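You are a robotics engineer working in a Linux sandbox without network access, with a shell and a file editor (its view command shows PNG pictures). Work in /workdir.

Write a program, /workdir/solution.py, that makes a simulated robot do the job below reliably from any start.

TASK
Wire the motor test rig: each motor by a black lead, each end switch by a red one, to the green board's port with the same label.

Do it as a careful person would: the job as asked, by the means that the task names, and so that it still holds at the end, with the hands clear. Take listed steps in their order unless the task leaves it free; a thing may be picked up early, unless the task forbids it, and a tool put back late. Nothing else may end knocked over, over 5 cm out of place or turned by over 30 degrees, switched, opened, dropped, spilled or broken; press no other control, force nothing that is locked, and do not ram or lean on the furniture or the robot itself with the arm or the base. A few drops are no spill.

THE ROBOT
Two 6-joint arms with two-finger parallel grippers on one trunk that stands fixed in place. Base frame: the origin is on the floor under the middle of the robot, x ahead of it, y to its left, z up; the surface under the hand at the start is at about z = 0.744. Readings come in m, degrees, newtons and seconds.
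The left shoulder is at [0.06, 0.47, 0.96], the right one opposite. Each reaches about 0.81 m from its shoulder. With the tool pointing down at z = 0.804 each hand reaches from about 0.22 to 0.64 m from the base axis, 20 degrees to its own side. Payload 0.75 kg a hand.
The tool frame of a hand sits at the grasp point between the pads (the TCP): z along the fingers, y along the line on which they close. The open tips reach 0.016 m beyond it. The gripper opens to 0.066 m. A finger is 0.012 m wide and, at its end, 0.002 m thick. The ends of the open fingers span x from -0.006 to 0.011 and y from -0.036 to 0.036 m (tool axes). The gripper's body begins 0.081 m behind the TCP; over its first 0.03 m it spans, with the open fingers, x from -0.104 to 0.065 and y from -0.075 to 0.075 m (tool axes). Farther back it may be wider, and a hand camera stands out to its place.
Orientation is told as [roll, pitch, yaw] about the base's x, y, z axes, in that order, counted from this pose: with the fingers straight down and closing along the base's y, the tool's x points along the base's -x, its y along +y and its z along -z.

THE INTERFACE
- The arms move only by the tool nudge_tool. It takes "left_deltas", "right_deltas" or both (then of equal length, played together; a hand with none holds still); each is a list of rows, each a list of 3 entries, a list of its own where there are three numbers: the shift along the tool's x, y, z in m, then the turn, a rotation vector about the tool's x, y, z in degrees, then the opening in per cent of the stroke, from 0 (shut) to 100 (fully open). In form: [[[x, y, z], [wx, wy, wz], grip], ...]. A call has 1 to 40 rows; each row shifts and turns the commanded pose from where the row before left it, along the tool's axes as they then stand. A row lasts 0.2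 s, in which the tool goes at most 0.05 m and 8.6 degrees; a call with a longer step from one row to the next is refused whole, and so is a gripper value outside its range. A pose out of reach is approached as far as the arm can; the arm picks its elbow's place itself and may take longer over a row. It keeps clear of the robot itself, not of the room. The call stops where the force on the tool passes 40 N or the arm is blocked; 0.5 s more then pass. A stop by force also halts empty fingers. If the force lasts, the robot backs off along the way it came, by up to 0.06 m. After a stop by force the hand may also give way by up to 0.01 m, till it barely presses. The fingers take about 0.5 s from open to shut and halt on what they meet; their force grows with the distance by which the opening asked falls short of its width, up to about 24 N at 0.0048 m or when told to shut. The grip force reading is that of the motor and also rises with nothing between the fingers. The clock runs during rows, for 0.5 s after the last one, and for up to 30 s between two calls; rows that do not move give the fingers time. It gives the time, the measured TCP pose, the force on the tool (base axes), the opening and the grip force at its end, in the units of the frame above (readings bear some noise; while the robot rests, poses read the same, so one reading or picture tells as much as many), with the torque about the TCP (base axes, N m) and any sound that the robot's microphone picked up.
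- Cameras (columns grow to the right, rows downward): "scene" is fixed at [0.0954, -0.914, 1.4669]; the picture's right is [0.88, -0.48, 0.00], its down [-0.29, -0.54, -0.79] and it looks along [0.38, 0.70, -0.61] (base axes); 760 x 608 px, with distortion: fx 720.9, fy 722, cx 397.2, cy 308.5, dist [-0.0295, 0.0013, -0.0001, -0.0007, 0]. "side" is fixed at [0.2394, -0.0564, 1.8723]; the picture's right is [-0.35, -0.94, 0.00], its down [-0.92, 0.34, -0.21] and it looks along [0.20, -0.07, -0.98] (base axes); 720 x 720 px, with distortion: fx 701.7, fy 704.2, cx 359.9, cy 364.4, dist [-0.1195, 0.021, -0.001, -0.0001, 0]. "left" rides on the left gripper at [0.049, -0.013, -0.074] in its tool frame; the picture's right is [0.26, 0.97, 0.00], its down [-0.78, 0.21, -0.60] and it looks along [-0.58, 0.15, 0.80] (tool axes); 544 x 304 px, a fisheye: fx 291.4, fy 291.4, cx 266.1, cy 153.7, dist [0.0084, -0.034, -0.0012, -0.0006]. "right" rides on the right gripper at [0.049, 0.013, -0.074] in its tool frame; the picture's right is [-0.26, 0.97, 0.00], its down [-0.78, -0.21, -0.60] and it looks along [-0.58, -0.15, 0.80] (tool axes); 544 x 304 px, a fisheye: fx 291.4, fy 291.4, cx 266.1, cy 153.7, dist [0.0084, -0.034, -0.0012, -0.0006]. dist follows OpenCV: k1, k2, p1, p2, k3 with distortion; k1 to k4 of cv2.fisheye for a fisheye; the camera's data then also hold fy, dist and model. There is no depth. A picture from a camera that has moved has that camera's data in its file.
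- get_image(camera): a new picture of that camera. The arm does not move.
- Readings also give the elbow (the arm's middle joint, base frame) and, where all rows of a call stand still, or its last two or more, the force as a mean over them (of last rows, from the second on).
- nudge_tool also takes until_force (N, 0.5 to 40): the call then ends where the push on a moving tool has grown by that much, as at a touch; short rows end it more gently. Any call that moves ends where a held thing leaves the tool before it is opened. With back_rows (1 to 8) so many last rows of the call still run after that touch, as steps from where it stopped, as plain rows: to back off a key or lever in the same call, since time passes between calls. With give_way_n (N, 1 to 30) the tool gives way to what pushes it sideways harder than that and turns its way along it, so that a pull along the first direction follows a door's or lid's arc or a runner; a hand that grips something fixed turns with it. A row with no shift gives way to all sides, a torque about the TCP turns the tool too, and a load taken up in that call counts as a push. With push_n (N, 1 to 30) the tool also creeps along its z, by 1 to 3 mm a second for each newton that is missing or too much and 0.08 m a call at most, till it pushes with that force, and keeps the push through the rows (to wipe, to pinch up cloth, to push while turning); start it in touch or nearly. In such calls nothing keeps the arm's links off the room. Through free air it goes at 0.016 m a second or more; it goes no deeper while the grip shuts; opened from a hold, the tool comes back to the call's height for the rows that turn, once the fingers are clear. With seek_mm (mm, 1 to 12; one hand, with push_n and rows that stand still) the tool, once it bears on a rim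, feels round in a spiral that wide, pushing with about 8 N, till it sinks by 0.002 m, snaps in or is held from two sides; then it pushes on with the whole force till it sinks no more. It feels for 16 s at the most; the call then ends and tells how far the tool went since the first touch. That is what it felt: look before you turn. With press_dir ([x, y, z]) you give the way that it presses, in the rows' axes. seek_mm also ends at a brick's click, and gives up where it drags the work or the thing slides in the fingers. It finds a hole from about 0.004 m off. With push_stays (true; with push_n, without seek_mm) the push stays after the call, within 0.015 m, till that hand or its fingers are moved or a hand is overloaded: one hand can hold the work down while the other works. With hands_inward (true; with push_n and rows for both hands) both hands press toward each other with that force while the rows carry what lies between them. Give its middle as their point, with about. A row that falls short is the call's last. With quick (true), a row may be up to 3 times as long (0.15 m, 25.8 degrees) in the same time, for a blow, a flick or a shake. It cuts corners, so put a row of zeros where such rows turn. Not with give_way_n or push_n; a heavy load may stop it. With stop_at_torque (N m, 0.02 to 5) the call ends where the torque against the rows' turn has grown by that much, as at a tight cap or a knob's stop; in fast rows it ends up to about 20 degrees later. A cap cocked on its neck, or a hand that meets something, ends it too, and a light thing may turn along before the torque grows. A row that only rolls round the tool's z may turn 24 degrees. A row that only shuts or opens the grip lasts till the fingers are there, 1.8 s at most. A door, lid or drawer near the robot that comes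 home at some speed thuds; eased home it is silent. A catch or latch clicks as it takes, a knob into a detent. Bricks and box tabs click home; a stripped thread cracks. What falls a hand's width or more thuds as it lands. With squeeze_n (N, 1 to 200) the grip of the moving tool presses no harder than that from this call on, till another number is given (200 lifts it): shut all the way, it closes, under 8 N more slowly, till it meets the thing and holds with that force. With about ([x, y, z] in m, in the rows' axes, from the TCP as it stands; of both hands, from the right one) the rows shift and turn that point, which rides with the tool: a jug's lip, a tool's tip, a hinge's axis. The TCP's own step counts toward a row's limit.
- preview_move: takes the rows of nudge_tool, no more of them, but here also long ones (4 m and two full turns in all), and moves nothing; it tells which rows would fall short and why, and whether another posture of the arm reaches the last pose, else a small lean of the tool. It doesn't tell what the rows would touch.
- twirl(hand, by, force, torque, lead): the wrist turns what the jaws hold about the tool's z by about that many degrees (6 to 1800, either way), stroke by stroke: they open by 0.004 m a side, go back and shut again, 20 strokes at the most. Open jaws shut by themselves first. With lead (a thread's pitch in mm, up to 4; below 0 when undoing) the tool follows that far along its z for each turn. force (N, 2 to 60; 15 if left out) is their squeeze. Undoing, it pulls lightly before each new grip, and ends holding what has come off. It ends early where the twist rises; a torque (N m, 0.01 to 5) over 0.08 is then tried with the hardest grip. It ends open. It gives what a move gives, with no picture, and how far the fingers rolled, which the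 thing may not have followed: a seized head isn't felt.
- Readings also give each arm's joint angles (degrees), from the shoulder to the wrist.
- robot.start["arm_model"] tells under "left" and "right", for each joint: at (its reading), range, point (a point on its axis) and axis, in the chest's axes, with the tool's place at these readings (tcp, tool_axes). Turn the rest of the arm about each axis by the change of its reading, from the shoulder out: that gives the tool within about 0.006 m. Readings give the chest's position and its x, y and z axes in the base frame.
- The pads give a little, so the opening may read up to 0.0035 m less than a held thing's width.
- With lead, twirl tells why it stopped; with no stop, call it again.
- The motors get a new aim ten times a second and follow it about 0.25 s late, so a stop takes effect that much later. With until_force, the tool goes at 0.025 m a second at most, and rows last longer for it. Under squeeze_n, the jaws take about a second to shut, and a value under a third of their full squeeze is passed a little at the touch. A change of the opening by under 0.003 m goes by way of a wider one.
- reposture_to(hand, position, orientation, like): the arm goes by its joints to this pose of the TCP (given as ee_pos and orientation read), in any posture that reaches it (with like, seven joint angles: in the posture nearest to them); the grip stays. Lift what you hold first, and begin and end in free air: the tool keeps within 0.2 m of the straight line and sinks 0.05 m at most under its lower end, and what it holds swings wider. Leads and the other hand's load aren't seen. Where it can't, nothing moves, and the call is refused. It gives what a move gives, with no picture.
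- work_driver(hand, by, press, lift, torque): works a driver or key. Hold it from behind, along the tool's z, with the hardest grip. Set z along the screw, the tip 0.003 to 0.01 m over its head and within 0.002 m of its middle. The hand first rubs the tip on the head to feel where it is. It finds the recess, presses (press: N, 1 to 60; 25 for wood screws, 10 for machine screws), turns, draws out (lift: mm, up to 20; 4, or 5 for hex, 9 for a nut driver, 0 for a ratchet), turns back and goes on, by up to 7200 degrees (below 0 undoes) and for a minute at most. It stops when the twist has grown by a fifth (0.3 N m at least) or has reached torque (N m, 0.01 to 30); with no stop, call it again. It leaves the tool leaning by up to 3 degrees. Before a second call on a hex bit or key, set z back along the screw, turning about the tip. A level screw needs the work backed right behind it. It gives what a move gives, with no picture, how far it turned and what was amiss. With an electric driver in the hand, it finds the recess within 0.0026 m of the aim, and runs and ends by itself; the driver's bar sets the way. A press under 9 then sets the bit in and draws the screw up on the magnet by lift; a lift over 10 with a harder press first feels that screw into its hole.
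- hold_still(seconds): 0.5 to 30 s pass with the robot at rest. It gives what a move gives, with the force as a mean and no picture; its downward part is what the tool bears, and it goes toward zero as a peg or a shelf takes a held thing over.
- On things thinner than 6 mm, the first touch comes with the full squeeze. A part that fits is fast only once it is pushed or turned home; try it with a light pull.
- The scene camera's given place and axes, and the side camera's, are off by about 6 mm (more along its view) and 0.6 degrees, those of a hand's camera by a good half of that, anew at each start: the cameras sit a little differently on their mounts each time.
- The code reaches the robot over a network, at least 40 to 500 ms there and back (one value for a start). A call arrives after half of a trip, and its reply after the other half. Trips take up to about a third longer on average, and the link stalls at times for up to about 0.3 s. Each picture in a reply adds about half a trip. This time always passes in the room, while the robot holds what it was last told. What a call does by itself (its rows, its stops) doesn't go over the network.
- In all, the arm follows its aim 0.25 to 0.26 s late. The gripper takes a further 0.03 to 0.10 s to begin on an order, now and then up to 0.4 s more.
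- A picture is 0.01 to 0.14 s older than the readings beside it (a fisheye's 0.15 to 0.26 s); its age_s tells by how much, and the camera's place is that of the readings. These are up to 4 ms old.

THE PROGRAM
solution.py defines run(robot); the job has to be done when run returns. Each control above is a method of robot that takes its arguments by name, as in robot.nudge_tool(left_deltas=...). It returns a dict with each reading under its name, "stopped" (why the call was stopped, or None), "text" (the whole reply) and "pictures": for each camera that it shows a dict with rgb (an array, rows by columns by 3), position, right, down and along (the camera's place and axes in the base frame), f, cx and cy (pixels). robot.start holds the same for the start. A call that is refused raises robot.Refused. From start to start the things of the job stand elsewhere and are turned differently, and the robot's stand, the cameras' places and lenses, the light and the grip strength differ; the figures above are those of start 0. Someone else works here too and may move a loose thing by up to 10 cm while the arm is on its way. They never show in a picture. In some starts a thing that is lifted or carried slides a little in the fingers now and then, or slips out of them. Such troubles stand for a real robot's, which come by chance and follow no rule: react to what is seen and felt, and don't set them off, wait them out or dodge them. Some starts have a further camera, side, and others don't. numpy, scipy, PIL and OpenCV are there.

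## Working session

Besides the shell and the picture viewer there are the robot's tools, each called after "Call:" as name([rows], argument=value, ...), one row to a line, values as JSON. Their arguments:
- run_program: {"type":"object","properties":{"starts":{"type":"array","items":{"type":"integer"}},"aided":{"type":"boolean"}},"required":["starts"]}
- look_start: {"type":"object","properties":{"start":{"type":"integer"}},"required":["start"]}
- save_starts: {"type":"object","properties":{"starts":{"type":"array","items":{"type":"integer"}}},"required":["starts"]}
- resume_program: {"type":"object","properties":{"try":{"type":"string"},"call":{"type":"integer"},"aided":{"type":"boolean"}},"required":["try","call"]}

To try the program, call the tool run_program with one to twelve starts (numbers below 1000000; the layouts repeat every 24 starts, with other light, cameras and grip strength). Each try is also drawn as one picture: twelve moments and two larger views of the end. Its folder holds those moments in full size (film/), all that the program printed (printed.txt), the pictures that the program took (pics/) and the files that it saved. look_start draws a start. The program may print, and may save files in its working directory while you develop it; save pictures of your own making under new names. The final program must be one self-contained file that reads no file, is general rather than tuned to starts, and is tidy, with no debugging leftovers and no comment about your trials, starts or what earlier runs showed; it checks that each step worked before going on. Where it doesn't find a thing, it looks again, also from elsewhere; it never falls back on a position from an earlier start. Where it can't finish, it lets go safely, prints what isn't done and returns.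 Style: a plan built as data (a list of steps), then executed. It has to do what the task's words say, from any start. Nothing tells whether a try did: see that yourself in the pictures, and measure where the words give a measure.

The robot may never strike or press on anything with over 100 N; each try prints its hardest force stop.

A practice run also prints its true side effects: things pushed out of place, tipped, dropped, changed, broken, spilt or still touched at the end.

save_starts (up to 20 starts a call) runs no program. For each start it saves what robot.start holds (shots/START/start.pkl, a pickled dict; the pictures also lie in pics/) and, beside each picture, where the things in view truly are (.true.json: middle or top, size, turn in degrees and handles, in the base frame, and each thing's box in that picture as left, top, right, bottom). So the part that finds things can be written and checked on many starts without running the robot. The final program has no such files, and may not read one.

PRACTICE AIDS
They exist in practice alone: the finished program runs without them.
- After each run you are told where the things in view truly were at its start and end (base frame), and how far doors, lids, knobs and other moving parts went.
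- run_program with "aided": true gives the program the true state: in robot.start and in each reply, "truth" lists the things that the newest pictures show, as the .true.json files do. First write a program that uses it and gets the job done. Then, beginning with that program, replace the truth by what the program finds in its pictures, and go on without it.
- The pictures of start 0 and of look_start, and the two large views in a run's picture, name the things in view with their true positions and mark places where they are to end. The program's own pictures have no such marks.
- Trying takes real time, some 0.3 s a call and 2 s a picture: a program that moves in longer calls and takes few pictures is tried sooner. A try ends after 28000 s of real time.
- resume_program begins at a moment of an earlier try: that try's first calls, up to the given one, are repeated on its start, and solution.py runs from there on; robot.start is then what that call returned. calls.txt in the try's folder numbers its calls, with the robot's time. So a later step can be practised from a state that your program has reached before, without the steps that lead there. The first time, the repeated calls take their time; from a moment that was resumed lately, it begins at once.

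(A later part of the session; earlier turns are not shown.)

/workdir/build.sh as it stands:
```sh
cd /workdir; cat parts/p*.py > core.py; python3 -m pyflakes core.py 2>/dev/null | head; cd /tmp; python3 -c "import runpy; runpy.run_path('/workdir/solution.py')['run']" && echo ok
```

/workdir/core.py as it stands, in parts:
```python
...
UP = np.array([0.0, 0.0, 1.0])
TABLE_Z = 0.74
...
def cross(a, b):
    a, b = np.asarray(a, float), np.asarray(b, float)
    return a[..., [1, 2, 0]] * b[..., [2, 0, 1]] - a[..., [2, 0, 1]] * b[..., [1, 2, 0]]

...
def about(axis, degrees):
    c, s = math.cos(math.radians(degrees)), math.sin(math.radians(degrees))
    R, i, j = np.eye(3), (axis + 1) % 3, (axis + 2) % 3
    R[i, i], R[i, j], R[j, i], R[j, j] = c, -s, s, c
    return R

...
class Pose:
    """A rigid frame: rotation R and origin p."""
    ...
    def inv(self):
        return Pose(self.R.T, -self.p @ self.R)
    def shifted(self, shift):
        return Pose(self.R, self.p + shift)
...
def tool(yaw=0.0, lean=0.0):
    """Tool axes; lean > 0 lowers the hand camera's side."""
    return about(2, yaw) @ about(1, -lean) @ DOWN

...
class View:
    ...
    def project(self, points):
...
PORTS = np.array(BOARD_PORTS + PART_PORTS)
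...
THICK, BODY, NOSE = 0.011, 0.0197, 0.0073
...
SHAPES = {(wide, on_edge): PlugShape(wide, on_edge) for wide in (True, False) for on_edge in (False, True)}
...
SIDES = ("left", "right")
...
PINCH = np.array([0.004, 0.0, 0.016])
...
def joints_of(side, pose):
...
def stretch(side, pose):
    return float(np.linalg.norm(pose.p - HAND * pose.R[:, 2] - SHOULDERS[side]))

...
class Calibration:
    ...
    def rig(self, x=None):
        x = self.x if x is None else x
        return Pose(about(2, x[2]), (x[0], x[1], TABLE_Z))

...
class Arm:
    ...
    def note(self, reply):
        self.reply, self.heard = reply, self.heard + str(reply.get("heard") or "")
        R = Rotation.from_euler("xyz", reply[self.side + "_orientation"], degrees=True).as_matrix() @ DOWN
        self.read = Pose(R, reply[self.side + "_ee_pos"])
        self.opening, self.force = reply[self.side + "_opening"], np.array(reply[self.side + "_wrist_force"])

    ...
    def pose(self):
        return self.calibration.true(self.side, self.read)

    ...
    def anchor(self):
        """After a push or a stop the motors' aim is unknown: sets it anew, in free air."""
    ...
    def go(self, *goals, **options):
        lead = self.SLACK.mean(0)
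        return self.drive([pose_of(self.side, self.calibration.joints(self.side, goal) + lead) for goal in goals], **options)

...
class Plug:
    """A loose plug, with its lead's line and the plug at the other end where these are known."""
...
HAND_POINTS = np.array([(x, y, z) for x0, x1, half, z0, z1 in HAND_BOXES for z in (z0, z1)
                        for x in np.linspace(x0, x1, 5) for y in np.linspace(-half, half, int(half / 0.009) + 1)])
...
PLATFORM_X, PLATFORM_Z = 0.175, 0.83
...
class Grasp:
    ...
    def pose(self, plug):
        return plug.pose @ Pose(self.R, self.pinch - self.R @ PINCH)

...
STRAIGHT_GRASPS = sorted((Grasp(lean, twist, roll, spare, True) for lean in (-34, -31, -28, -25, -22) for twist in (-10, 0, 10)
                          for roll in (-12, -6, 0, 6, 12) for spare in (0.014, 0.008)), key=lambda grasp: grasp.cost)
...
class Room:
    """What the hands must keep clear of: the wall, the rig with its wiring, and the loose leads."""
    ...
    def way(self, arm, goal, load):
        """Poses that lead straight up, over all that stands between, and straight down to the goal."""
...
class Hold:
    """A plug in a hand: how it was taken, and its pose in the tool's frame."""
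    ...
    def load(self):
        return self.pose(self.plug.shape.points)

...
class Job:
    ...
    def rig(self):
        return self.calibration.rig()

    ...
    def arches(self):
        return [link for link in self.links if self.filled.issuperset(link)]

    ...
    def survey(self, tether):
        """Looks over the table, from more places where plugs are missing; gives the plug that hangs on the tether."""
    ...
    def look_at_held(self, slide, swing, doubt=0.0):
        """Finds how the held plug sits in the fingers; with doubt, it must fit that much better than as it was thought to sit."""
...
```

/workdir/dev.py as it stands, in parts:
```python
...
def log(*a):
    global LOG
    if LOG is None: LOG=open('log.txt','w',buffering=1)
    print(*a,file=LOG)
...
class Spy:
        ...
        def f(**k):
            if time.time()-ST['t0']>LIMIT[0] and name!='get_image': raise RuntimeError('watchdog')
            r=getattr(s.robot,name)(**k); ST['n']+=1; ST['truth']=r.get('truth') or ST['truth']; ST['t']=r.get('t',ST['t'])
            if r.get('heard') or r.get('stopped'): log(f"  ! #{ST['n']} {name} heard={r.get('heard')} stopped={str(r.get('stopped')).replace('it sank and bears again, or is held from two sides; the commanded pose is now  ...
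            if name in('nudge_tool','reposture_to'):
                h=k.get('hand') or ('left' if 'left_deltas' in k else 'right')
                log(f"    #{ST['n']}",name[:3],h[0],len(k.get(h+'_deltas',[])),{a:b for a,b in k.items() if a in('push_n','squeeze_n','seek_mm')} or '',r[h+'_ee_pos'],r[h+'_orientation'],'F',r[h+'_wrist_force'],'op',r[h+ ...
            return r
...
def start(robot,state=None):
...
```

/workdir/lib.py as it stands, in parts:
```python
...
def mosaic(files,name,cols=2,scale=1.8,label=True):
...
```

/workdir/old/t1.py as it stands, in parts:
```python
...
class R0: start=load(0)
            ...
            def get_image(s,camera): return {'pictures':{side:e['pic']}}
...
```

```bash
cd /workdir; cat > exp.py <<'EOF'
"""experiments from a resumed moment"""
import dev, core, cv2, numpy as np, threading, os
from core import *
from dev import log
def crop(job,name,centre,size=0.22,cams=('scene','side')):
    ims=[]
    for c in cams:
        try: v=View(job.robot.get_image(camera=c)['pictures'][c])
        except Exception: continue
        u=v.project(job.rig(centre)); r=int(size*v.f[0]/np.linalg.norm(v.pose.p-job.rig(centre)))
        im=cv2.getRectSubPix(np.ascontiguousarray(v.rgb),(2*r,int(1.4*r)),tuple(float(x) for x in u)); cv2.imwrite(f'{name}_{c}.png',cv2.resize(im,(560,392),interpolation=cv2.INTER_CUBIC)[...,::-1])
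def begin(robot,state):
    t=threading.Timer(1500,lambda: os._exit(3)); t.daemon=True; t.start()
    job=dev.start(robot,state); core.print=log
    for a in job.arms.values(): a.note(job.robot.start); a.aim,a.adrift=a.read,True
    return job
def holding(job,side,wide,swing,z=-0.015):
    arm=job.arms[side]; R=about(1,swing); plug=Plug(arm.pose@Pose(R,PINCH-R@[0,0,z]),SHAPES[wide,False])
    arm.grip=0; job.hold=Hold(arm,plug,STRAIGHT_GRASPS[0]); job.parked={s:s!=side for s in SIDES}
    job.look_at_held(0.004,8); return arm,job.hold
EOF
cat > solution.py <<'EOF'
import sys; sys.path.insert(0,"/workdir")
from exp import *
def run(robot):
    job=begin(robot,'/workdir/runs/021_start7/st074.pkl')
    arm,hold=holding(job,'right',True,3)
    seat=job.seat('right',3,hold.plug.shape,hold.pose)
    goal=seat.shifted((NOSE+0.025)*UP-0.02*job.rig.R[:,0])@hold.pose.inv
    arm.anchor(); way=job.room.way(arm,goal,hold.load)
    crop(job,'e00',[0.02,-0.2,0.06])
    for i,p in enumerate(way):
        arm.go(p,rest=0); log('at',job.rig.inv(arm.pose(PINCH))*1000); crop(job,f'e{i+1:02d}',[0.02,-0.2,0.06])
EOF
sh build.sh
```

```text
ok
```

Call:
resume_program(try="021_start7", call=112)

```text
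start 7: the program ran to its end; ended at 281 s after 32 calls; force stops 0; side effects: motor lead1 a is still touched; motor lead1 is still touched; picture: runs/022_start7/film.png
truly, at the start (base frame, m): motor lead middle [0.49, 0.191, 0.743]; motor plug middle [0.499, 0.369, 0.745], turned -3.0 degrees; motor plug middle [0.48, 0.013, 0.745], turned -3.0 degrees; motor lead middle [0.494, -0.306, 0.743]; motor plug middle [0.515, -0.128, 0.745], turned -7.0 degrees; motor plug middle [0.472, -0.483, 0.745], turned -7.0 degrees; motor lead middle [0.567, 0.015, 0.743]; motor plug middle [0.546, 0.193, 0.745], turned 7.0 degrees; motor plug middle [0.59, -0.162, 0.745], turned 6.0 degrees; motor lead middle [0.562, -0.179, 0.744]; motor plug middle [0.594, -0.004, 0.746], turned -13.0 degrees; motor plug middle [0.537, -0.356, 0.745], turned -8.0 degrees; switch lead middle [0.452, 0.174, 0.743]; switch plug middle [0.455, 0.338, 0.745], turned -1.0 degrees; switch plug middle [0.449, 0.011, 0.745], turned -1.0 degrees; switch lead middle [0.42, -0.172, 0.743]
truly, at the end (base frame, m): motor lead middle [0.49, 0.191, 0.743]; motor plug middle [0.48, 0.013, 0.745], turned -3.0 degrees; motor lead middle [0.325, -0.211, 0.889]; motor plug middle [0.276, -0.137, 0.811], turned 90.0 degrees; motor plug middle [0.327, -0.297, 0.805], turned -59.0 degrees; motor lead middle [0.567, 0.015, 0.743]; motor plug middle [0.546, 0.193, 0.745], turned 7.0 degrees; motor plug middle [0.59, -0.162, 0.745], turned 6.0 degrees; motor lead middle [0.562, -0.179, 0.744]; motor plug middle [0.594, -0.004, 0.746], turned -13.0 degrees; motor plug middle [0.537, -0.356, 0.745], turned -8.0 degrees; switch lead middle [0.452, 0.174, 0.743]; switch plug middle [0.455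, 0.338, 0.745], turned -1.0 degrees; switch plug middle [0.449, 0.011, 0.745], turned -1.0 degrees; switch lead middle [0.42, -0.172, 0.743]; switch plug middle [0.42, -0.009, 0.745], turned 0.0 degrees
```

```bash
cd /workdir; grep -v "nud " runs/022_start7/log.txt | cut -c1-150; python3 -c "
from lib import *
d='runs/022_start7/'
f=sorted(glob.glob(d+'e*_scene.png')); print(len(f))
mosaic(f[:9],'a',cols=3,scale=1)"
```

```text
    #76 look r None pinch [  89.4 -152.1   59.3]
   held#76 b3 pinch[  0.1 -15.9] sc 0.64  (guess b3 [ -0. -15.])
    #77 rep r 0  [0.4139, -0.2294, 0.8157] [-1.3, -19.1, 0.3] F [0.3, -0.7, -0.1] op 0.016 q [-24.4, 33.4, 59.3] t 264.2
  ! #80 nudge_tool heard=pop stopped=None
at [  91.2 -152.7  144.6]
at [  71.2 -140.6  146.2]
at [  50.5 -127.2  146.4]
at [  29.6 -114.5  147.5]
at [ 12.8 -99.8 144.3]
at [ -6.6 -85.8 133.7]
at [-27.5 -72.8 121.8]
at [-48.3 -60.4 109.6]
at [-48.  -57.6  80.2]
10
```

View /workdir/v/a.png

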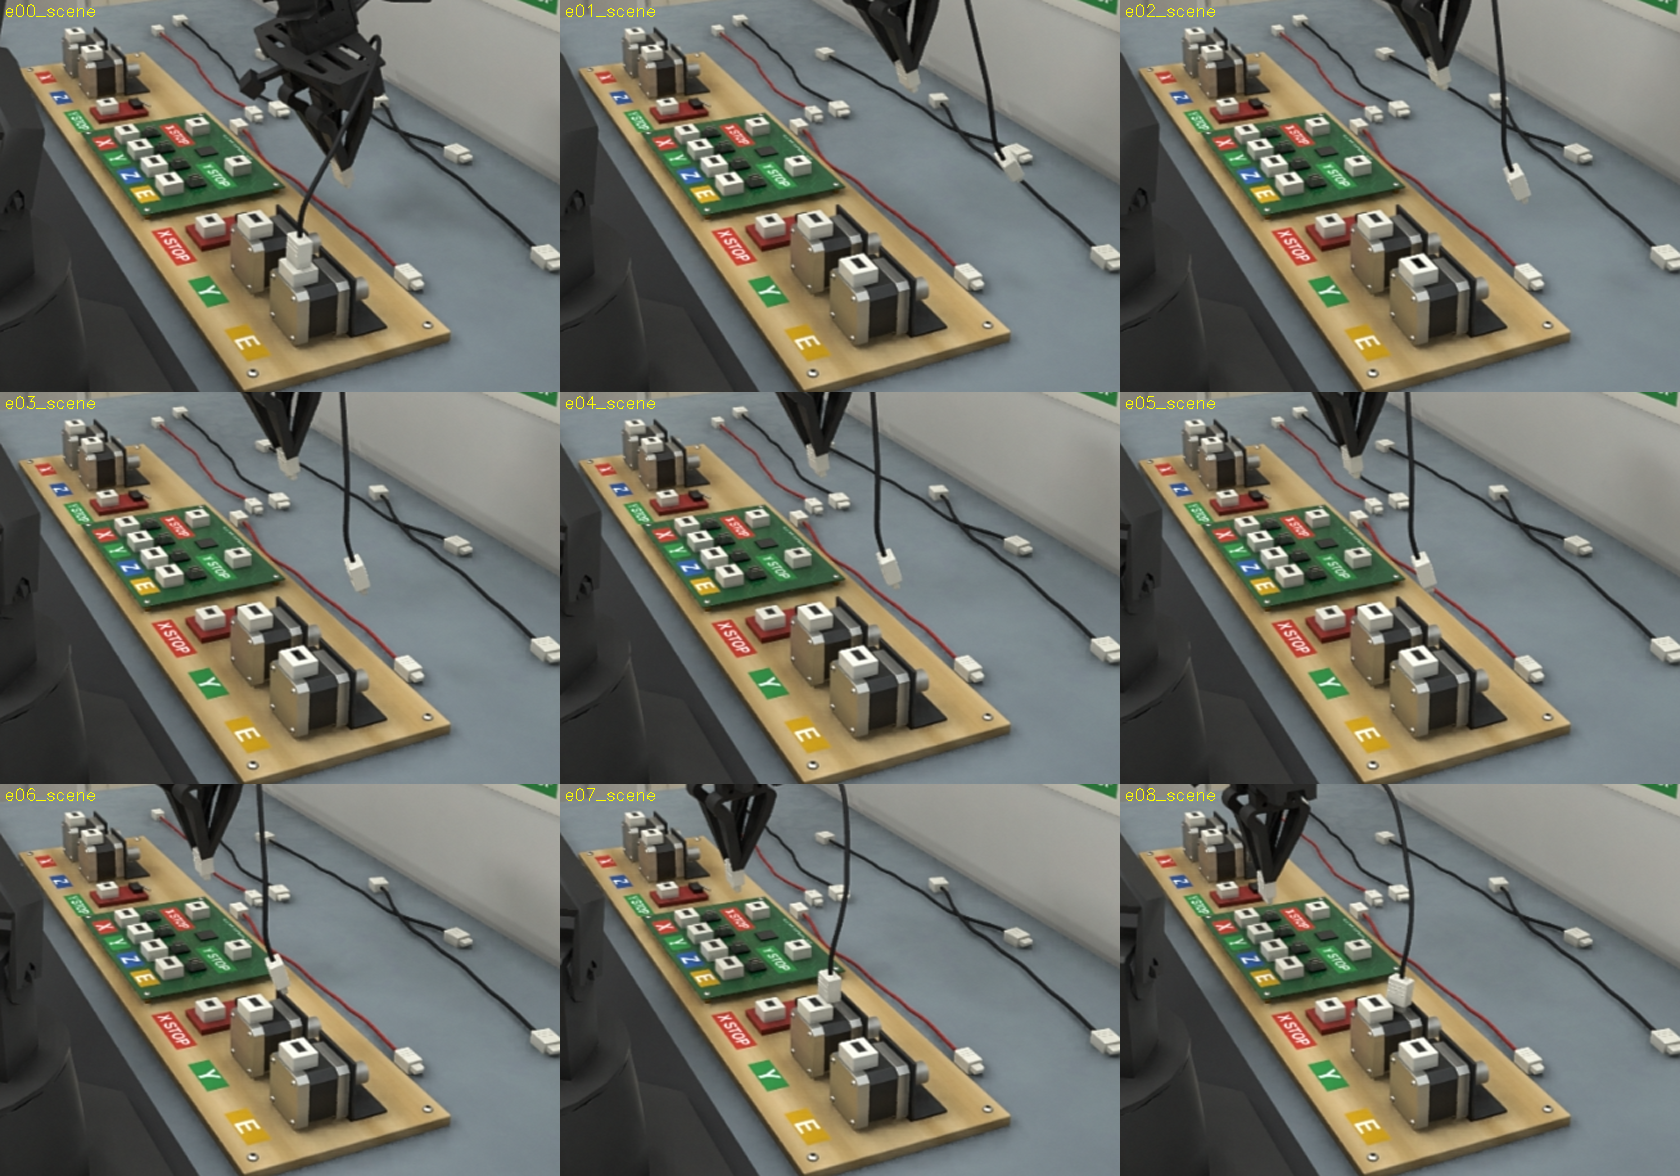

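```bash
cd /workdir
python3 -c "
from lib import *
ims=[]
for s in (4,14,22,0):
    im=cv2.imread(f'runs/021_start{s}/end_scene.jpg')[...,::-1]; ims.append(im[130:480,120:600])
mosaic(ims,'a',cols=2,scale=1.7)"
```

```text
[ WARN:0@0.357] global loadsave.cpp:275 findDecoder imread_('runs/021_start0/end_scene.jpg'): can't open/read file: check file path/integrity
Traceback (most recent call last):
  File "<string>", line 5, in <module>
    im=cv2.imread(f'runs/021_start{s}/end_scene.jpg')[...,::-1]; ims.append(im[130:480,120:600])
       ~~~~~~~~~~~~~~~~~~~~~~~~~~~~~~~~~~~~~~~~~~~~~~^^^^^^^^^^
TypeError: 'NoneType' object is not subscriptable
```

View /workdir/v/a.png

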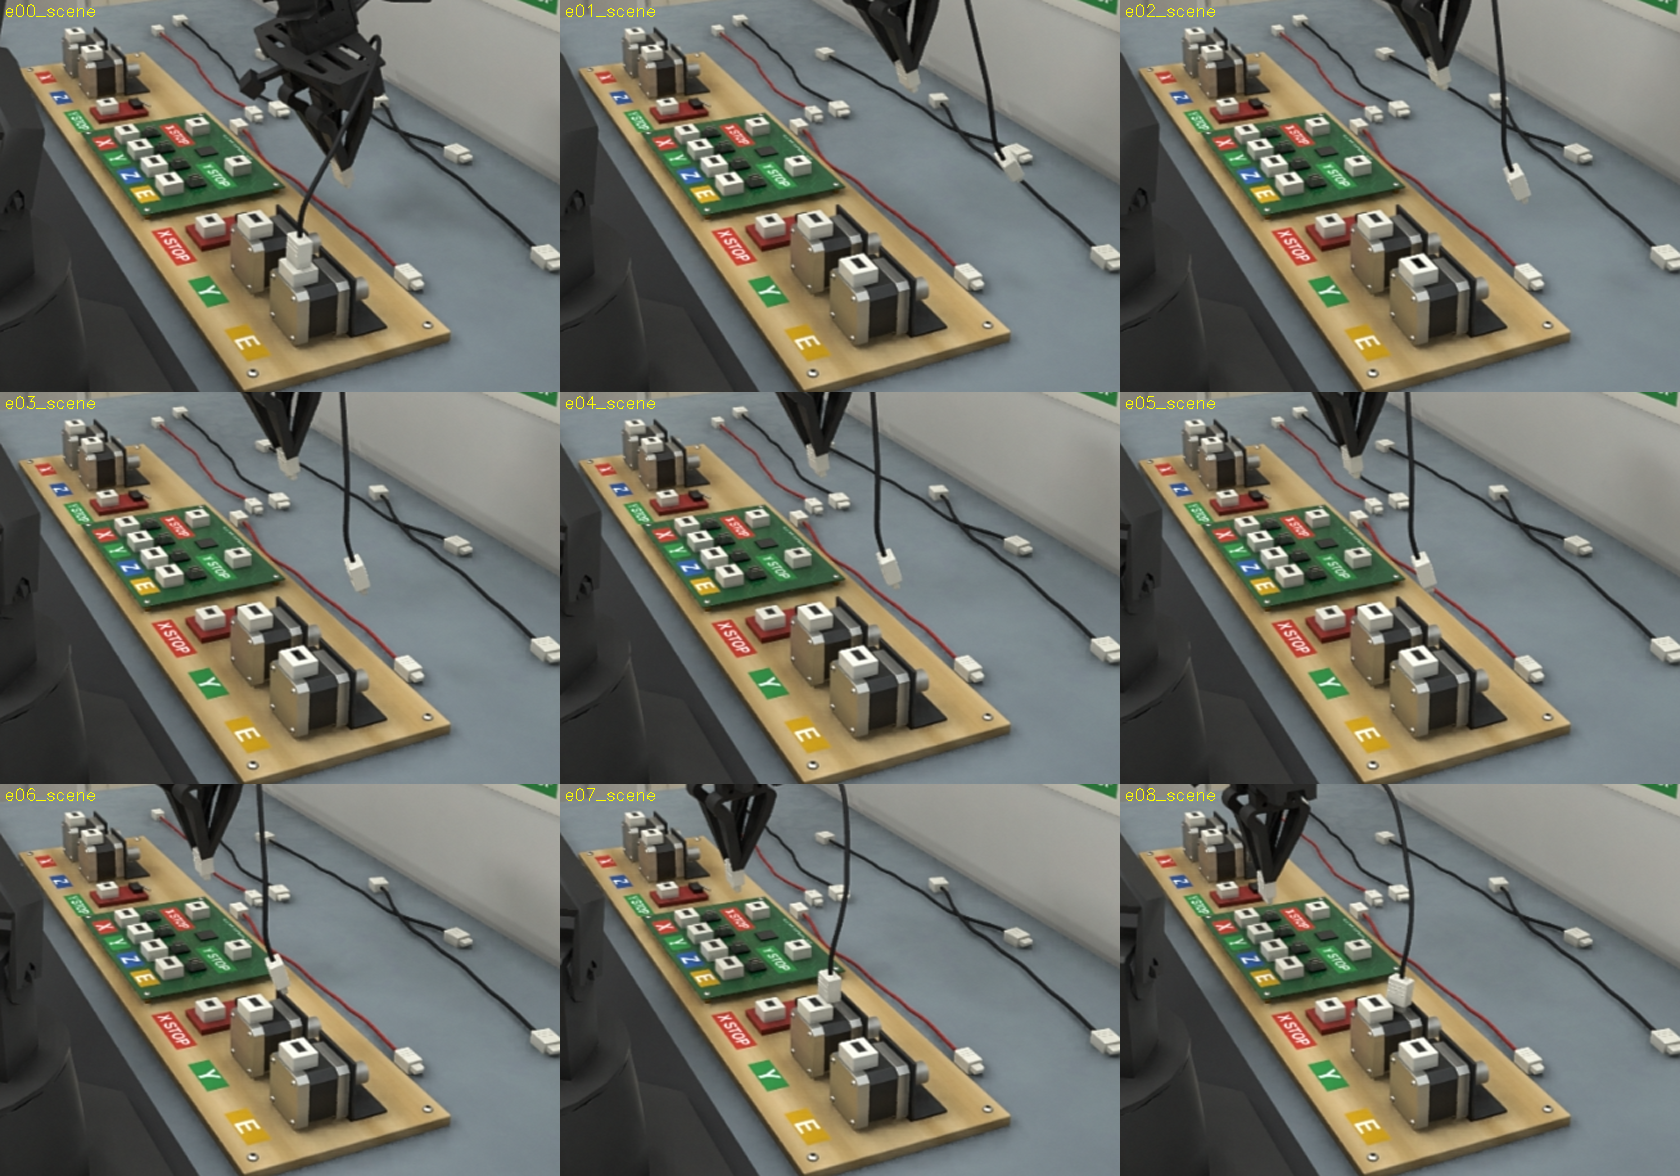

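```bash
cd /workdir; python3 -c "
from lib import *
ims=[]
for s in (4,14,22):
    im=cv2.imread(f'runs/021_start{s}/end_scene.jpg')[...,::-1]; ims.append(im[160:480,150:600])
mosaic(ims,'b',cols=3,scale=1.25)"
```

```text
(no output)
```

View /workdir/v/b.png

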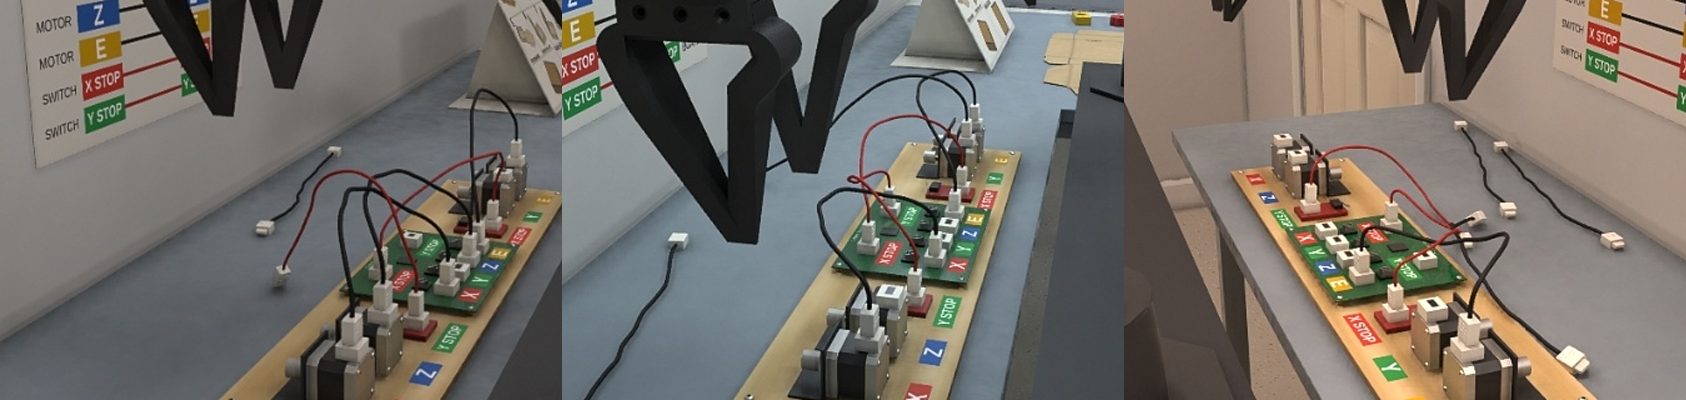

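```bash
cd /workdir; for s in 6:571 9:603 8:651 11:376 0:344; do d=runs/021_start${s%:*}; n=${s#*:}; echo == $d; grep -B7 -A2 "#$n nudge_tool heard" $d/log.txt | cut -c1-150; done; ls runs/021_start6/p5[6-9]*.png runs/021_start9/p6[01]*.png runs/021_start8/p6[4-6]*.png | tr '\n' ' '
```

```text
== runs/021_start6
    #566 nud r 4  [0.397, -0.187, 0.7772] [0.5, -21.4, 0.4] F [6.3, 1.4, -1.7] op 0.0165 q [-33.4, 27.9, 74.4] t 1201.5
    #567 nud r 3 {'squeeze_n': 200} [0.3969, -0.1871, 0.7773] [0.5, -21.4, 0.3] F [5.2, 1.0, -1.0] op 0.0159 q [-33.3, 28.0, 74.4] t 1202.7
    #568 nud r 6  [0.4087, -0.1867, 0.8087] [-0.4, -20.1, 1.2] F [-0.3, 0.3, -3.0] op 0.0159 q [-25.8, 34.2, 64.2] t 1204.6
    #569 look r 51 0.85 s0 [-0.4 -0.1  0.1] pinch [ 88.7 -15.8  52.1]
   held#569 b3 pinch[  1.1 -11.5] sc 0.54  (guess b13 [ -0.6 -12.5])
> #569 plug_in(1) 
    #570 rep r 0  [0.4091, -0.187, 0.809] [-0.6, -20.2, 1.3] F [0.0, -1.1, -0.8] op 0.0159 q [-26.0, 34.3, 64.2] t 1206.0
  ! #571 nudge_tool heard=pop stopped=None
    #571 nud r 12  [0.2527, -0.1527, 0.8555] [3.0, -5.0, 0.4] F [-0.1, -0.1, 1.0] op 0.0159 q [-3.9, 46.3, 62.2] t 1209.0
    #572 look r 431 0.78 s1 [-0.5 -0.3 -0.1] pinch [-72.4  20.6 101. ]
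== runs/021_start9
    #599 nud r 3 {'squeeze_n': 200} [0.402, -0.2079, 0.7783] [2.4, -15.7, -9.0] F [5.1, 1.0, -1.7] op 0.0157 q [-21.1, 30.8, 68.2] t 1216.5
    #600 nud r 6  [0.4129, -0.2068, 0.8087] [1.3, -14.3, -8.2] F [-0.1, 0.3, -2.6] op 0.0157 q [-16.2, 38.1, 61.2] t 1218.4
    #601 look r 49 0.80 s1 [-0.7  0.3 -0.3] pinch [ 89.4 -14.4  54.1]
   held#601 b5 pinch[  1.8 -13.6] sc 0.47  (guess b11 [  2.2 -13.1])
   held#601 b5 pinch[  2.  -13.9] sc 0.49  (guess b11 [  2.2 -13.1])
> #601 plug_in(1) 
    #602 rep r 0  [0.4134, -0.2067, 0.8092] [1.3, -14.4, -8.2] F [0.8, 0.8, 0.0] op 0.0157 q [-16.4, 38.1, 61.3] t 1220.2
  ! #603 nudge_tool heard=pop stopped=None
    #603 nud r 13  [0.2502, -0.1662, 0.8638] [3.2, 0.2, -6.8] F [0.8, -0.8, 0.2] op 0.0157 q [2.1, 49.9, 62.5] t 1223.6
    #604 look r 431 0.72 s0 [-0.3  0.1  0.1] pinch [-74.5  20.3 104. ]
== runs/021_start8
    #646 nud l 5  [0.3937, 0.2386, 0.7852] [-3.4, -21.3, 3.4] F [3.6, -1.9, -2.2] op 0.0164 q [-35.1, 21.4, 74.7] t 1400.3
    #647 nud l 3 {'squeeze_n': 200} [0.3935, 0.2385, 0.7853] [-3.4, -21.2, 3.4] F [4.8, -0.9, -0.9] op 0.0161 q [-34.9, 21.4, 74.6] t 1401.7
    #648 nud l 6  [0.4073, 0.2378, 0.818] [-2.7, -20.1, 2.6] F [-0.1, 0.1, -2.4] op 0.0161 q [-24.1, 28.2, 61.0] t 1403.6
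    #649 look l None pinch [ 88.5 220.4  60.8]
   held#649 b11 pinch[  1.7 -14.6] sc 0.56  (guess b11 [  2.8 -12.7])
> #649 plug_in(7) 
    #650 rep l 0  [0.4066, 0.2374, 0.8182] [-2.8, -19.9, 2.7] F [-1.0, 0.5, -0.1] op 0.0161 q [-23.5, 28.2, 60.6] t 1405.1
  ! #651 nudge_tool heard=pop stopped=None
    #651 nud l 12  [0.2557, 0.2297, 0.8953] [-3.9, -10.7, 2.9] F [1.0, -0.1, 1.9] op 0.0161 q [-9.6, 46.3, 63.9] t 1408.3
    #652 look l 295 0.60 s1 [-0.5 -0.3 -0.4] pinch [-64.1 214.6 138.8]
== runs/021_start11
    #370 look r 155 0.77 s1 [ 0.3 -0.  -0.7] pinch [42.2 45.1 50.5]
    #371 nud r 2  [0.3599, 0.0703, 0.8085] [-0.7, -21.3, 1.1] F [-2.9, -6.4, -0.1] op 0.0117 q [-20.7, 72.1, 71.4] t 828.6
    #372 nud r 2  [0.3601, 0.0706, 0.8094] [-0.7, -21.5, 1.5] F [-0.7, -1.1, -0.2] op 0.0117 q [-20.8, 72.1, 71.0] t 829.8
  ! #373 nudge_tool heard=snap stopped=row 5 (right hand): sankhe measured one [-0.0004, -0.003, -0.0063]
    #373 nud r 5 {'push_n': 14, 'seek_mm': 4} [0.3609, 0.0715, 0.7988] [0.7, -22.6, 1.3] F [1.2, 3.5, 5.0] op 0.0117 q [-21.9, 67.5, 72.8] t 838.1
    #374 nud r 3 {'squeeze_n': 200} [0.3608, 0.0715, 0.7987] [0.8, -22.6, 1.3] F [0.7, 1.6, 0.7] op 0.0229 q [-21.9, 67.5, 72.8] t 840.2
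    #375 nud r 5  [0.3521, 0.0609, 0.8286] [-0.9, -22.2, 0.8] F [6.3, 7.8, -6.2] op 0.0229 q [-22.0, 70.8, 73.3] t 842.2
  ! #376 nudge_tool heard=pop stopped=None
    #376 nud r 2  [0.3627, 0.0717, 0.8639] [1.0, -22.8, 1.1] F [-3.4, -6.4, -0.4] op 0.0229 q [-21.0, 75.2, 69.5] t 843.4
> #376 check_ports() 
== runs/021_start0
    #339 nud r 2  [0.4243, -0.1144, 0.7593] [-0.7, 20.9, -74.5] F [-9.4, -8.8, 12.6] op 0.0195 q [27.6, 46.8, 92.5] t 762.7
    #340 nud r 2  [0.4278, -0.1121, 0.76] [0.5, 21.4, -74.2] F [-1.1, -2.1, -0.1] op 0.021 q [28.2, 45.7, 91.8] t 763.7
    #341 nud r 4  [0.4284, -0.1113, 0.76] [0.7, 21.5, -74.2] F [0.3, -0.1, 1.2] op 0.0122 q [28.4, 45.5, 91.7] t 765.4
    #342 nud r 5  [0.4251, -0.1138, 0.7936] [-0.7, 21.1, -74.4] F [-0.1, 1.0, -1.7] op 0.0122 q [26.2, 50.5, 94.8] t 767.1
   grasp right GM z[ 19.6  -0.  -53.8] tw0 sp8 op 0.0122
> #342 set_down(5) 
    #343 nud r 40  [0.437, -0.0947, 0.8522] [-6.2, -15.2, 83.9] F [-0.8, 1.0, -0.7] op 0.0122 q [7.0, 47.5, -44.2] t 777.7
  ! #344 nudge_tool heard=pop stopped=None
    #344 nud r 31  [0.4406, -0.0801, 0.7816] [-1.0, 19.6, -153.8] F [0.0, 0.3, 1.8] op 0.0122 q [-11.0, 35.1, -150.4] t 784.6
    #345 nud r 4  [0.4425, -0.0835, 0.7576] [-0.8, 19.5, -154.9] F [0.1, 0.7, 1.6] op 0.0122 q [-12.4, 32.6, -148.1] t 786.1
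runs/021_start6/p569.png runs/021_start6/p572.png runs/021_start6/p575.png runs/021_start6/p584.png runs/021_start6/p586.png runs/021_start6/p588.png runs/021_start6/p590.png runs/021_start6/p592.png runs/021_start6/p595.png runs/021_start6/p597.png runs/021_start6/p599.png runs/021_start8/p649.png runs/021_start8/p652.png runs/021_start8/p655.png runs/021_start8/p663.png runs/021_start8/p665.png runs/021_start8/p667.png runs/021_start9/p601.png runs/021_start9/p604.png runs/021_start9/p607.png runs/021_start9/p615.png runs/021_start9/p617.png runs/021_start9/p619.png 
```

```bash
cd /workdir; python3 -c "
from lib import *
r='runs/021_start'
mosaic([r+x+'.png' for x in ('6/p569','6/p572','6/p584','9/p601','9/p604','9/p615','8/p649','8/p652','8/p663')],'a',cols=3,scale=1.0)"
```

```text
(no output)
```

View /workdir/v/a.png

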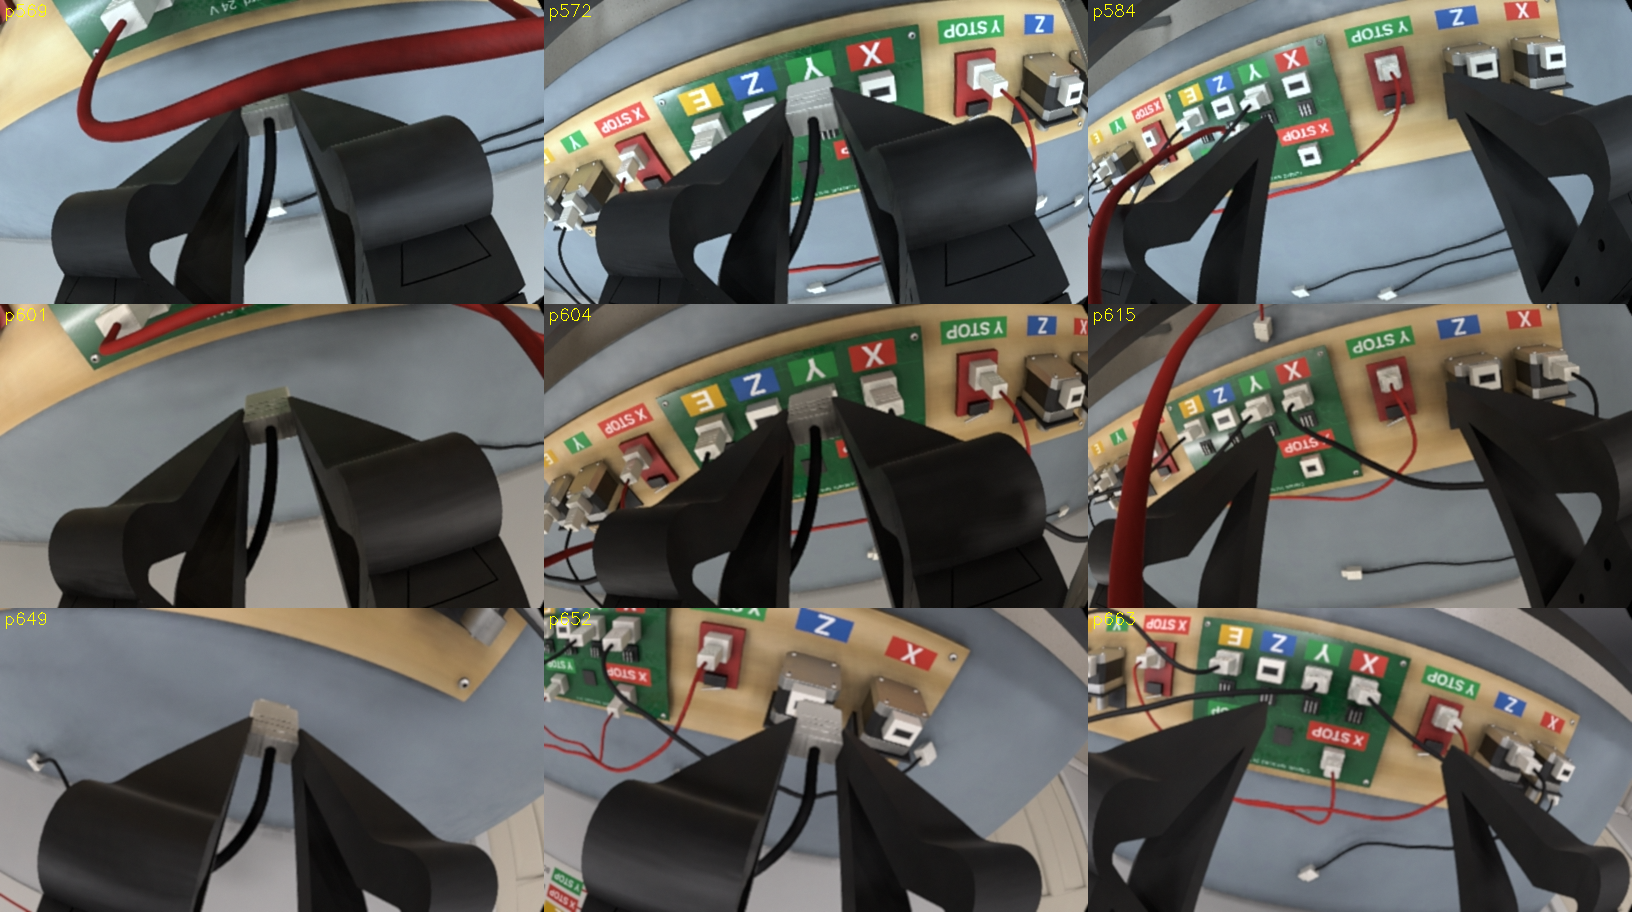

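```bash
cd /workdir
python3 - <<'EOF'
import pickle,glob
from core import *
import lib
s=lib.load(0); print([ (j.get('range')) for j in s['arm_model']['left']['joints']] if 'joints' in s['arm_model']['left'] else s['arm_model']['left'])
import off
rigs=[]
for d in sorted(glob.glob('runs/016_start*/survey.pkl')+glob.glob('runs/019_*/cross.pkl')):
    try:
        c=pickle.load(open(d,'rb'))['cal']; rigs.append(c.rig()); print(d[5:17],np.round(c.x[:3],3),end='; ')
    except Exception as e: print(d,e)
pickle.dump(rigs,open('rigs.pkl','wb'))
EOF
```

```text
{'at': [55.86, 35.69, 0.0, 49.96, 0.07, 95.8, 55.48], 'range': [[-175.0, 175.0], [-104.0, 70.0], [0.0, 0.0], [2.0, 178.0], [-175.0, 175.0], [-105.0, 126.0], [-175.0, 175.0]], 'point': [[0.06, 0.47, -0.048], [0.06, 0.47, 0.0], [0.06, 0.47, 0.0], [0.1854, 0.2851, 0.2089], [0.2973, 0.1201, 0.2241], [0.3533, 0.0375, 0.2317], [0.3517, 0.0396, 0.127]], 'axis': [[0.0, 0.0, -1.0], [0.8277, 0.5612, 0.0], [0.0, 0.0, 0.0], [0.8277, 0.5612, 0.0], [-0.5596, 0.8253, -0.0759], [0.8277, 0.5612, -0.0012], [0.0152, -0.0203, 0.9997]], 'slides': [False, False, False, False, False, False, False], 'tcp': [0.3503, 0.0416, 0.032], 'tool_axes': [[-0.9999, 0.0057, 0.0145], [0.006, 0.9998, 0.0202], [-0.0144, 0.0203, -0.9997]]}
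016_start0/s [ 0.3 -0.2 -0.2]; 016_start1/s [ 0.4 -0.2 -0.7]; 016_start10/ [ 0.3 -0.1  0.2]; 016_start11/ [0.3 0.  0.3]; 016_start2/s [ 0.3 -0.1  0.1]; 016_start3/s [ 0.3 -0.1  0.4]; 016_start4/s [ 0.3  0.  -0.1]; 016_start5/s [ 0.4 -0.2 -0.5]; 016_start6/s [ 0.3 -0.2 -0.3]; 016_start7/s [ 0.3 -0.1 -0.3]; 016_start8/s [0.3 0.  0.3]; 016_start9/s [ 0.3 -0.2  0.5]; runs/019_start12/cross.pkl 'cal'
runs/019_start13/cross.pkl 'cal'
runs/019_start14/cross.pkl 'cal'
runs/019_start16/cross.pkl 'cal'
runs/019_start17/cross.pkl 'cal'
runs/019_start20/cross.pkl 'cal'
runs/019_start21/cross.pkl 'cal'
runs/019_start22/cross.pkl 'cal'
runs/019_start3/cross.pkl 'cal'
```

View /workdir/runs/021_start7/end_scene.jpg

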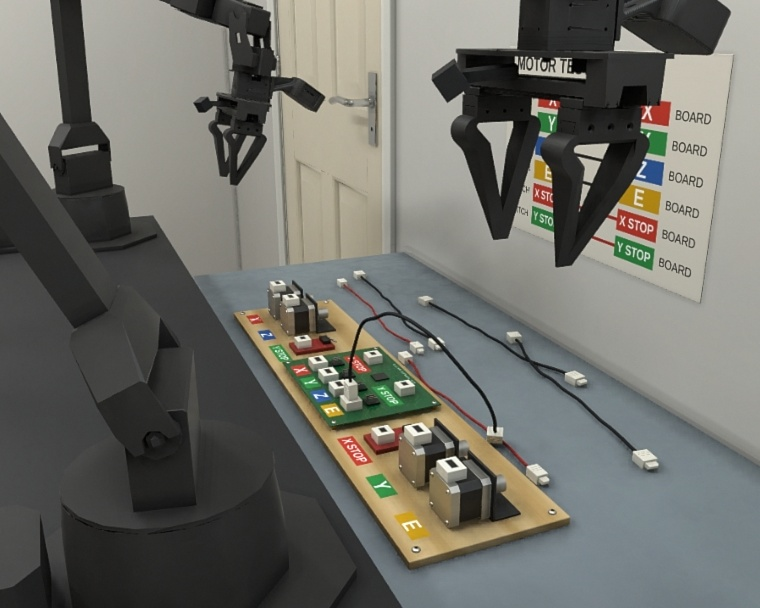

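```bash
cd /workdir; python3 - <<'EOF'
import pickle,glob
from core import *
rigs=pickle.load(open('rigs.pkl','rb'))
print([np.round(r.p[:2],3).tolist() for r in rigs])
for x,y in ((0.326,0.0),(0.326,-0.17),(0.38,-0.17),(0.326,0.03)):
  rig=Pose(np.eye(3),(x,y,TABLE_Z)); room=Room(rig,0.322)
  print('rig',x,y)
  for port in range(12):
    out=''
    for side in SIDES:
      for lean in (32,42):
        R=tool(0,lean); pose=Pose(R,rig(PORTS[port]+[0,0,0.015])-R@PINCH)
        if stretch(side,pose)<0.6:
            q=joints_of(side,pose); P=pose(HAND_POINTS); m=np.maximum(P[:,0]-PLATFORM_X,P[:,2]-PLATFORM_Z).min()
            out+=f' |{side[0]}{lean} s{stretch(side,pose):.2f} q{q[3]:.0f},{q[4]:.0f},{q[5]:.0f} pl{m*1000:.0f}'
    print(port,out)
EOF
```

```text
[[0.326, -0.183], [0.371, -0.232], [0.329, -0.13], [0.319, 0.021], [0.322, -0.13], [0.323, -0.076], [0.325, 0.017], [0.373, -0.234], [0.322, -0.18], [0.327, -0.081], [0.32, 0.02], [0.326, -0.182]]
rig 0.326 0.0
0  |l32 s0.43 q46,45,-106 pl26 |l42 s0.42 q60,49,-121 pl4 |r32 s0.54 q-36,62,93 pl26 |r42 s0.54 q-48,62,104 pl4
1  |l32 s0.47 q42,50,-102 pl26 |l42 s0.46 q55,53,-116 pl4 |r32 s0.51 q-39,55,98 pl26 |r42 s0.50 q-52,57,110 pl4
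2  |l32 s0.51 q39,55,-98 pl26 |l42 s0.50 q52,57,-110 pl4 |r32 s0.47 q-42,50,102 pl26 |r42 s0.46 q-55,53,116 pl4
3  |l32 s0.54 q36,62,-93 pl26 |l42 s0.54 q48,62,-104 pl4 |r32 s0.43 q-46,45,106 pl26 |r42 s0.42 q-60,49,121 pl4
4  |l32 s0.46 q43,45,-95 pl71 |l42 s0.45 q60,46,-112 pl60 |r32 s0.56 q-35,60,85 pl71 |r42 s0.55 q-48,58,97 pl60
5  |l32 s0.56 q35,60,-85 pl71 |l42 s0.55 q48,58,-97 pl60 |r32 s0.46 q-43,45,95 pl71 |r42 s0.45 q-60,46,112 pl60
6  |l32 s0.23 q67,28,-114 pl37 |l42 s0.21 q89,36,-142 pl33
7  |l32 s0.29 q57,34,-110 pl37 |l42 s0.28 q76,40,-133 pl33
8  |r32 s0.29 q-57,34,110 pl37 |r42 s0.28 q-76,40,133 pl33
9  |r32 s0.23 q-67,28,114 pl37 |r42 s0.21 q-89,36,142 pl33
10  |l32 s0.35 q56,37,-114 pl25 |l42 s0.34 q71,43,-133 pl2
11  |r32 s0.35 q-56,37,114 pl25 |r42 s0.34 q-71,43,133 pl2
rig 0.326 -0.17
0  |l32 s0.59 q33,74,-86 pl26 |l42 s0.59 q44,72,-94 pl4 |r32 s0.38 q-51,40,111 pl26 |r42 s0.37 q-66,45,128 pl4
1  |r32 s0.34 q-56,36,116 pl26 |r42 s0.33 q-72,42,134 pl4
2  |r32 s0.31 q-63,33,121 pl26 |r42 s0.30 q-79,40,141 pl4
3  |r32 s0.27 q-70,30,126 pl26 |r42 s0.26 q-87,39,148 pl4
4  |r32 s0.40 q-51,37,101 pl71 |r42 s0.39 q-70,40,122 pl60
5  |r32 s0.32 q-67,27,112 pl71 |r42 s0.30 q-91,34,139 pl60
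6  |l32 s0.38 q47,43,-104 pl37 |l42 s0.37 q63,46,-121 pl33 |r42 s0.59 q-43,76,89 pl33
7  |l32 s0.45 q41,50,-99 pl37 |l42 s0.44 q55,52,-113 pl33 |r32 s0.53 q-35,62,91 pl37 |r42 s0.53 q-48,62,102 pl33
8  |r32 s0.17 q-88,16,115 pl37 |r42 s0.14 q-121,29,155 pl33
9  |r32 s0.14 q-135,5,141 pl37 |r42 s0.11 q-167,24,174 pl33
10  |l32 s0.51 q38,56,-97 pl25 |l42 s0.51 q51,58,-108 pl2 |r32 s0.46 q-43,49,102 pl25 |r42 s0.45 q-57,51,116 pl2
11  |r32 s0.20 q-94,24,140 pl25 |r42 s0.19 q-110,37,164 pl2
rig 0.38 -0.17
0  |l42 s0.60 q43,73,-86 pl42 |r32 s0.40 q-50,38,103 pl53 |r42 s0.39 q-68,42,123 pl42
1  |r32 s0.37 q-56,34,107 pl53 |r42 s0.35 q-75,39,129 pl42
2  |r32 s0.33 q-62,30,112 pl53 |r42 s0.32 q-83,37,136 pl42
3  |r32 s0.30 q-70,27,117 pl53 |r42 s0.28 q-92,35,143 pl42
4  |r32 s0.43 q-48,36,92 pl125 |r42 s0.41 q-70,37,115 pl114
5  |r32 s0.35 q-62,25,100 pl125 |r42 s0.33 q-91,30,132 pl114
6  |l32 s0.40 q46,41,-96 pl64 |l42 s0.39 q64,43,-115 pl53
7  |l32 s0.47 q40,49,-91 pl64 |l42 s0.45 q56,49,-107 pl53 |r32 s0.55 q-34,62,84 pl64 |r42 s0.54 q-47,60,96 pl53
8  |r32 s0.21 q-87,13,107 pl64 |r42 s0.18 q-131,24,155 pl53
9  |r32 s0.20 q-134,3,138 pl64 |r42 s0.16 q-170,22,175 pl53
10  |l32 s0.53 q37,56,-90 pl58 |l42 s0.52 q51,55,-102 pl47 |r32 s0.48 q-42,47,95 pl58 |r42 s0.47 q-57,49,111 pl47
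11  |r32 s0.24 q-94,20,131 pl58 |r42 s0.22 q-117,33,159 pl47
rig 0.326 0.03
0  |l32 s0.40 q49,42,-109 pl26 |l42 s0.39 q63,47,-125 pl4 |r32 s0.57 q-34,68,89 pl26 |r42 s0.57 q-46,68,98 pl4
1  |l32 s0.44 q45,46,-105 pl26 |l42 s0.43 q59,50,-120 pl4 |r32 s0.53 q-37,60,95 pl26 |r42 s0.53 q-49,61,105 pl4
2  |l32 s0.48 q41,51,-101 pl26 |l42 s0.47 q54,54,-114 pl4 |r32 s0.50 q-39,54,99 pl26 |r42 s0.49 q-52,56,111 pl4
3  |l32 s0.52 q38,57,-97 pl26 |l42 s0.51 q51,58,-108 pl4 |r32 s0.46 q-43,49,103 pl26 |r42 s0.45 q-56,52,117 pl4
4  |l32 s0.44 q46,41,-98 pl71 |l42 s0.42 q64,43,-116 pl60 |r32 s0.58 q-33,67,81 pl71 |r42 s0.57 q-45,64,92 pl60
5  |l32 s0.53 q37,54,-89 pl71 |l42 s0.52 q52,54,-102 pl60 |r32 s0.49 q-40,48,92 pl71 |r42 s0.48 q-56,49,108 pl60
6  |l32 s0.21 q72,25,-115 pl37 |l42 s0.19 q97,34,-145 pl33
7  |l32 s0.27 q61,31,-112 pl37 |l42 s0.25 q81,38,-137 pl33
8  |r32 s0.32 q-54,36,109 pl37 |r42 s0.30 q-72,41,130 pl33
9  |r32 s0.26 q-63,30,113 pl37 |r42 s0.24 q-83,37,138 pl33
10  |l32 s0.33 q60,34,-118 pl25 |l42 s0.31 q76,41,-138 pl2
11  |l32 s0.60 q32,75,-84 pl25 |l42 s0.59 q44,73,-93 pl2 |r32 s0.38 q-52,39,111 pl25 |r42 s0.37 q-67,45,129 pl2
```

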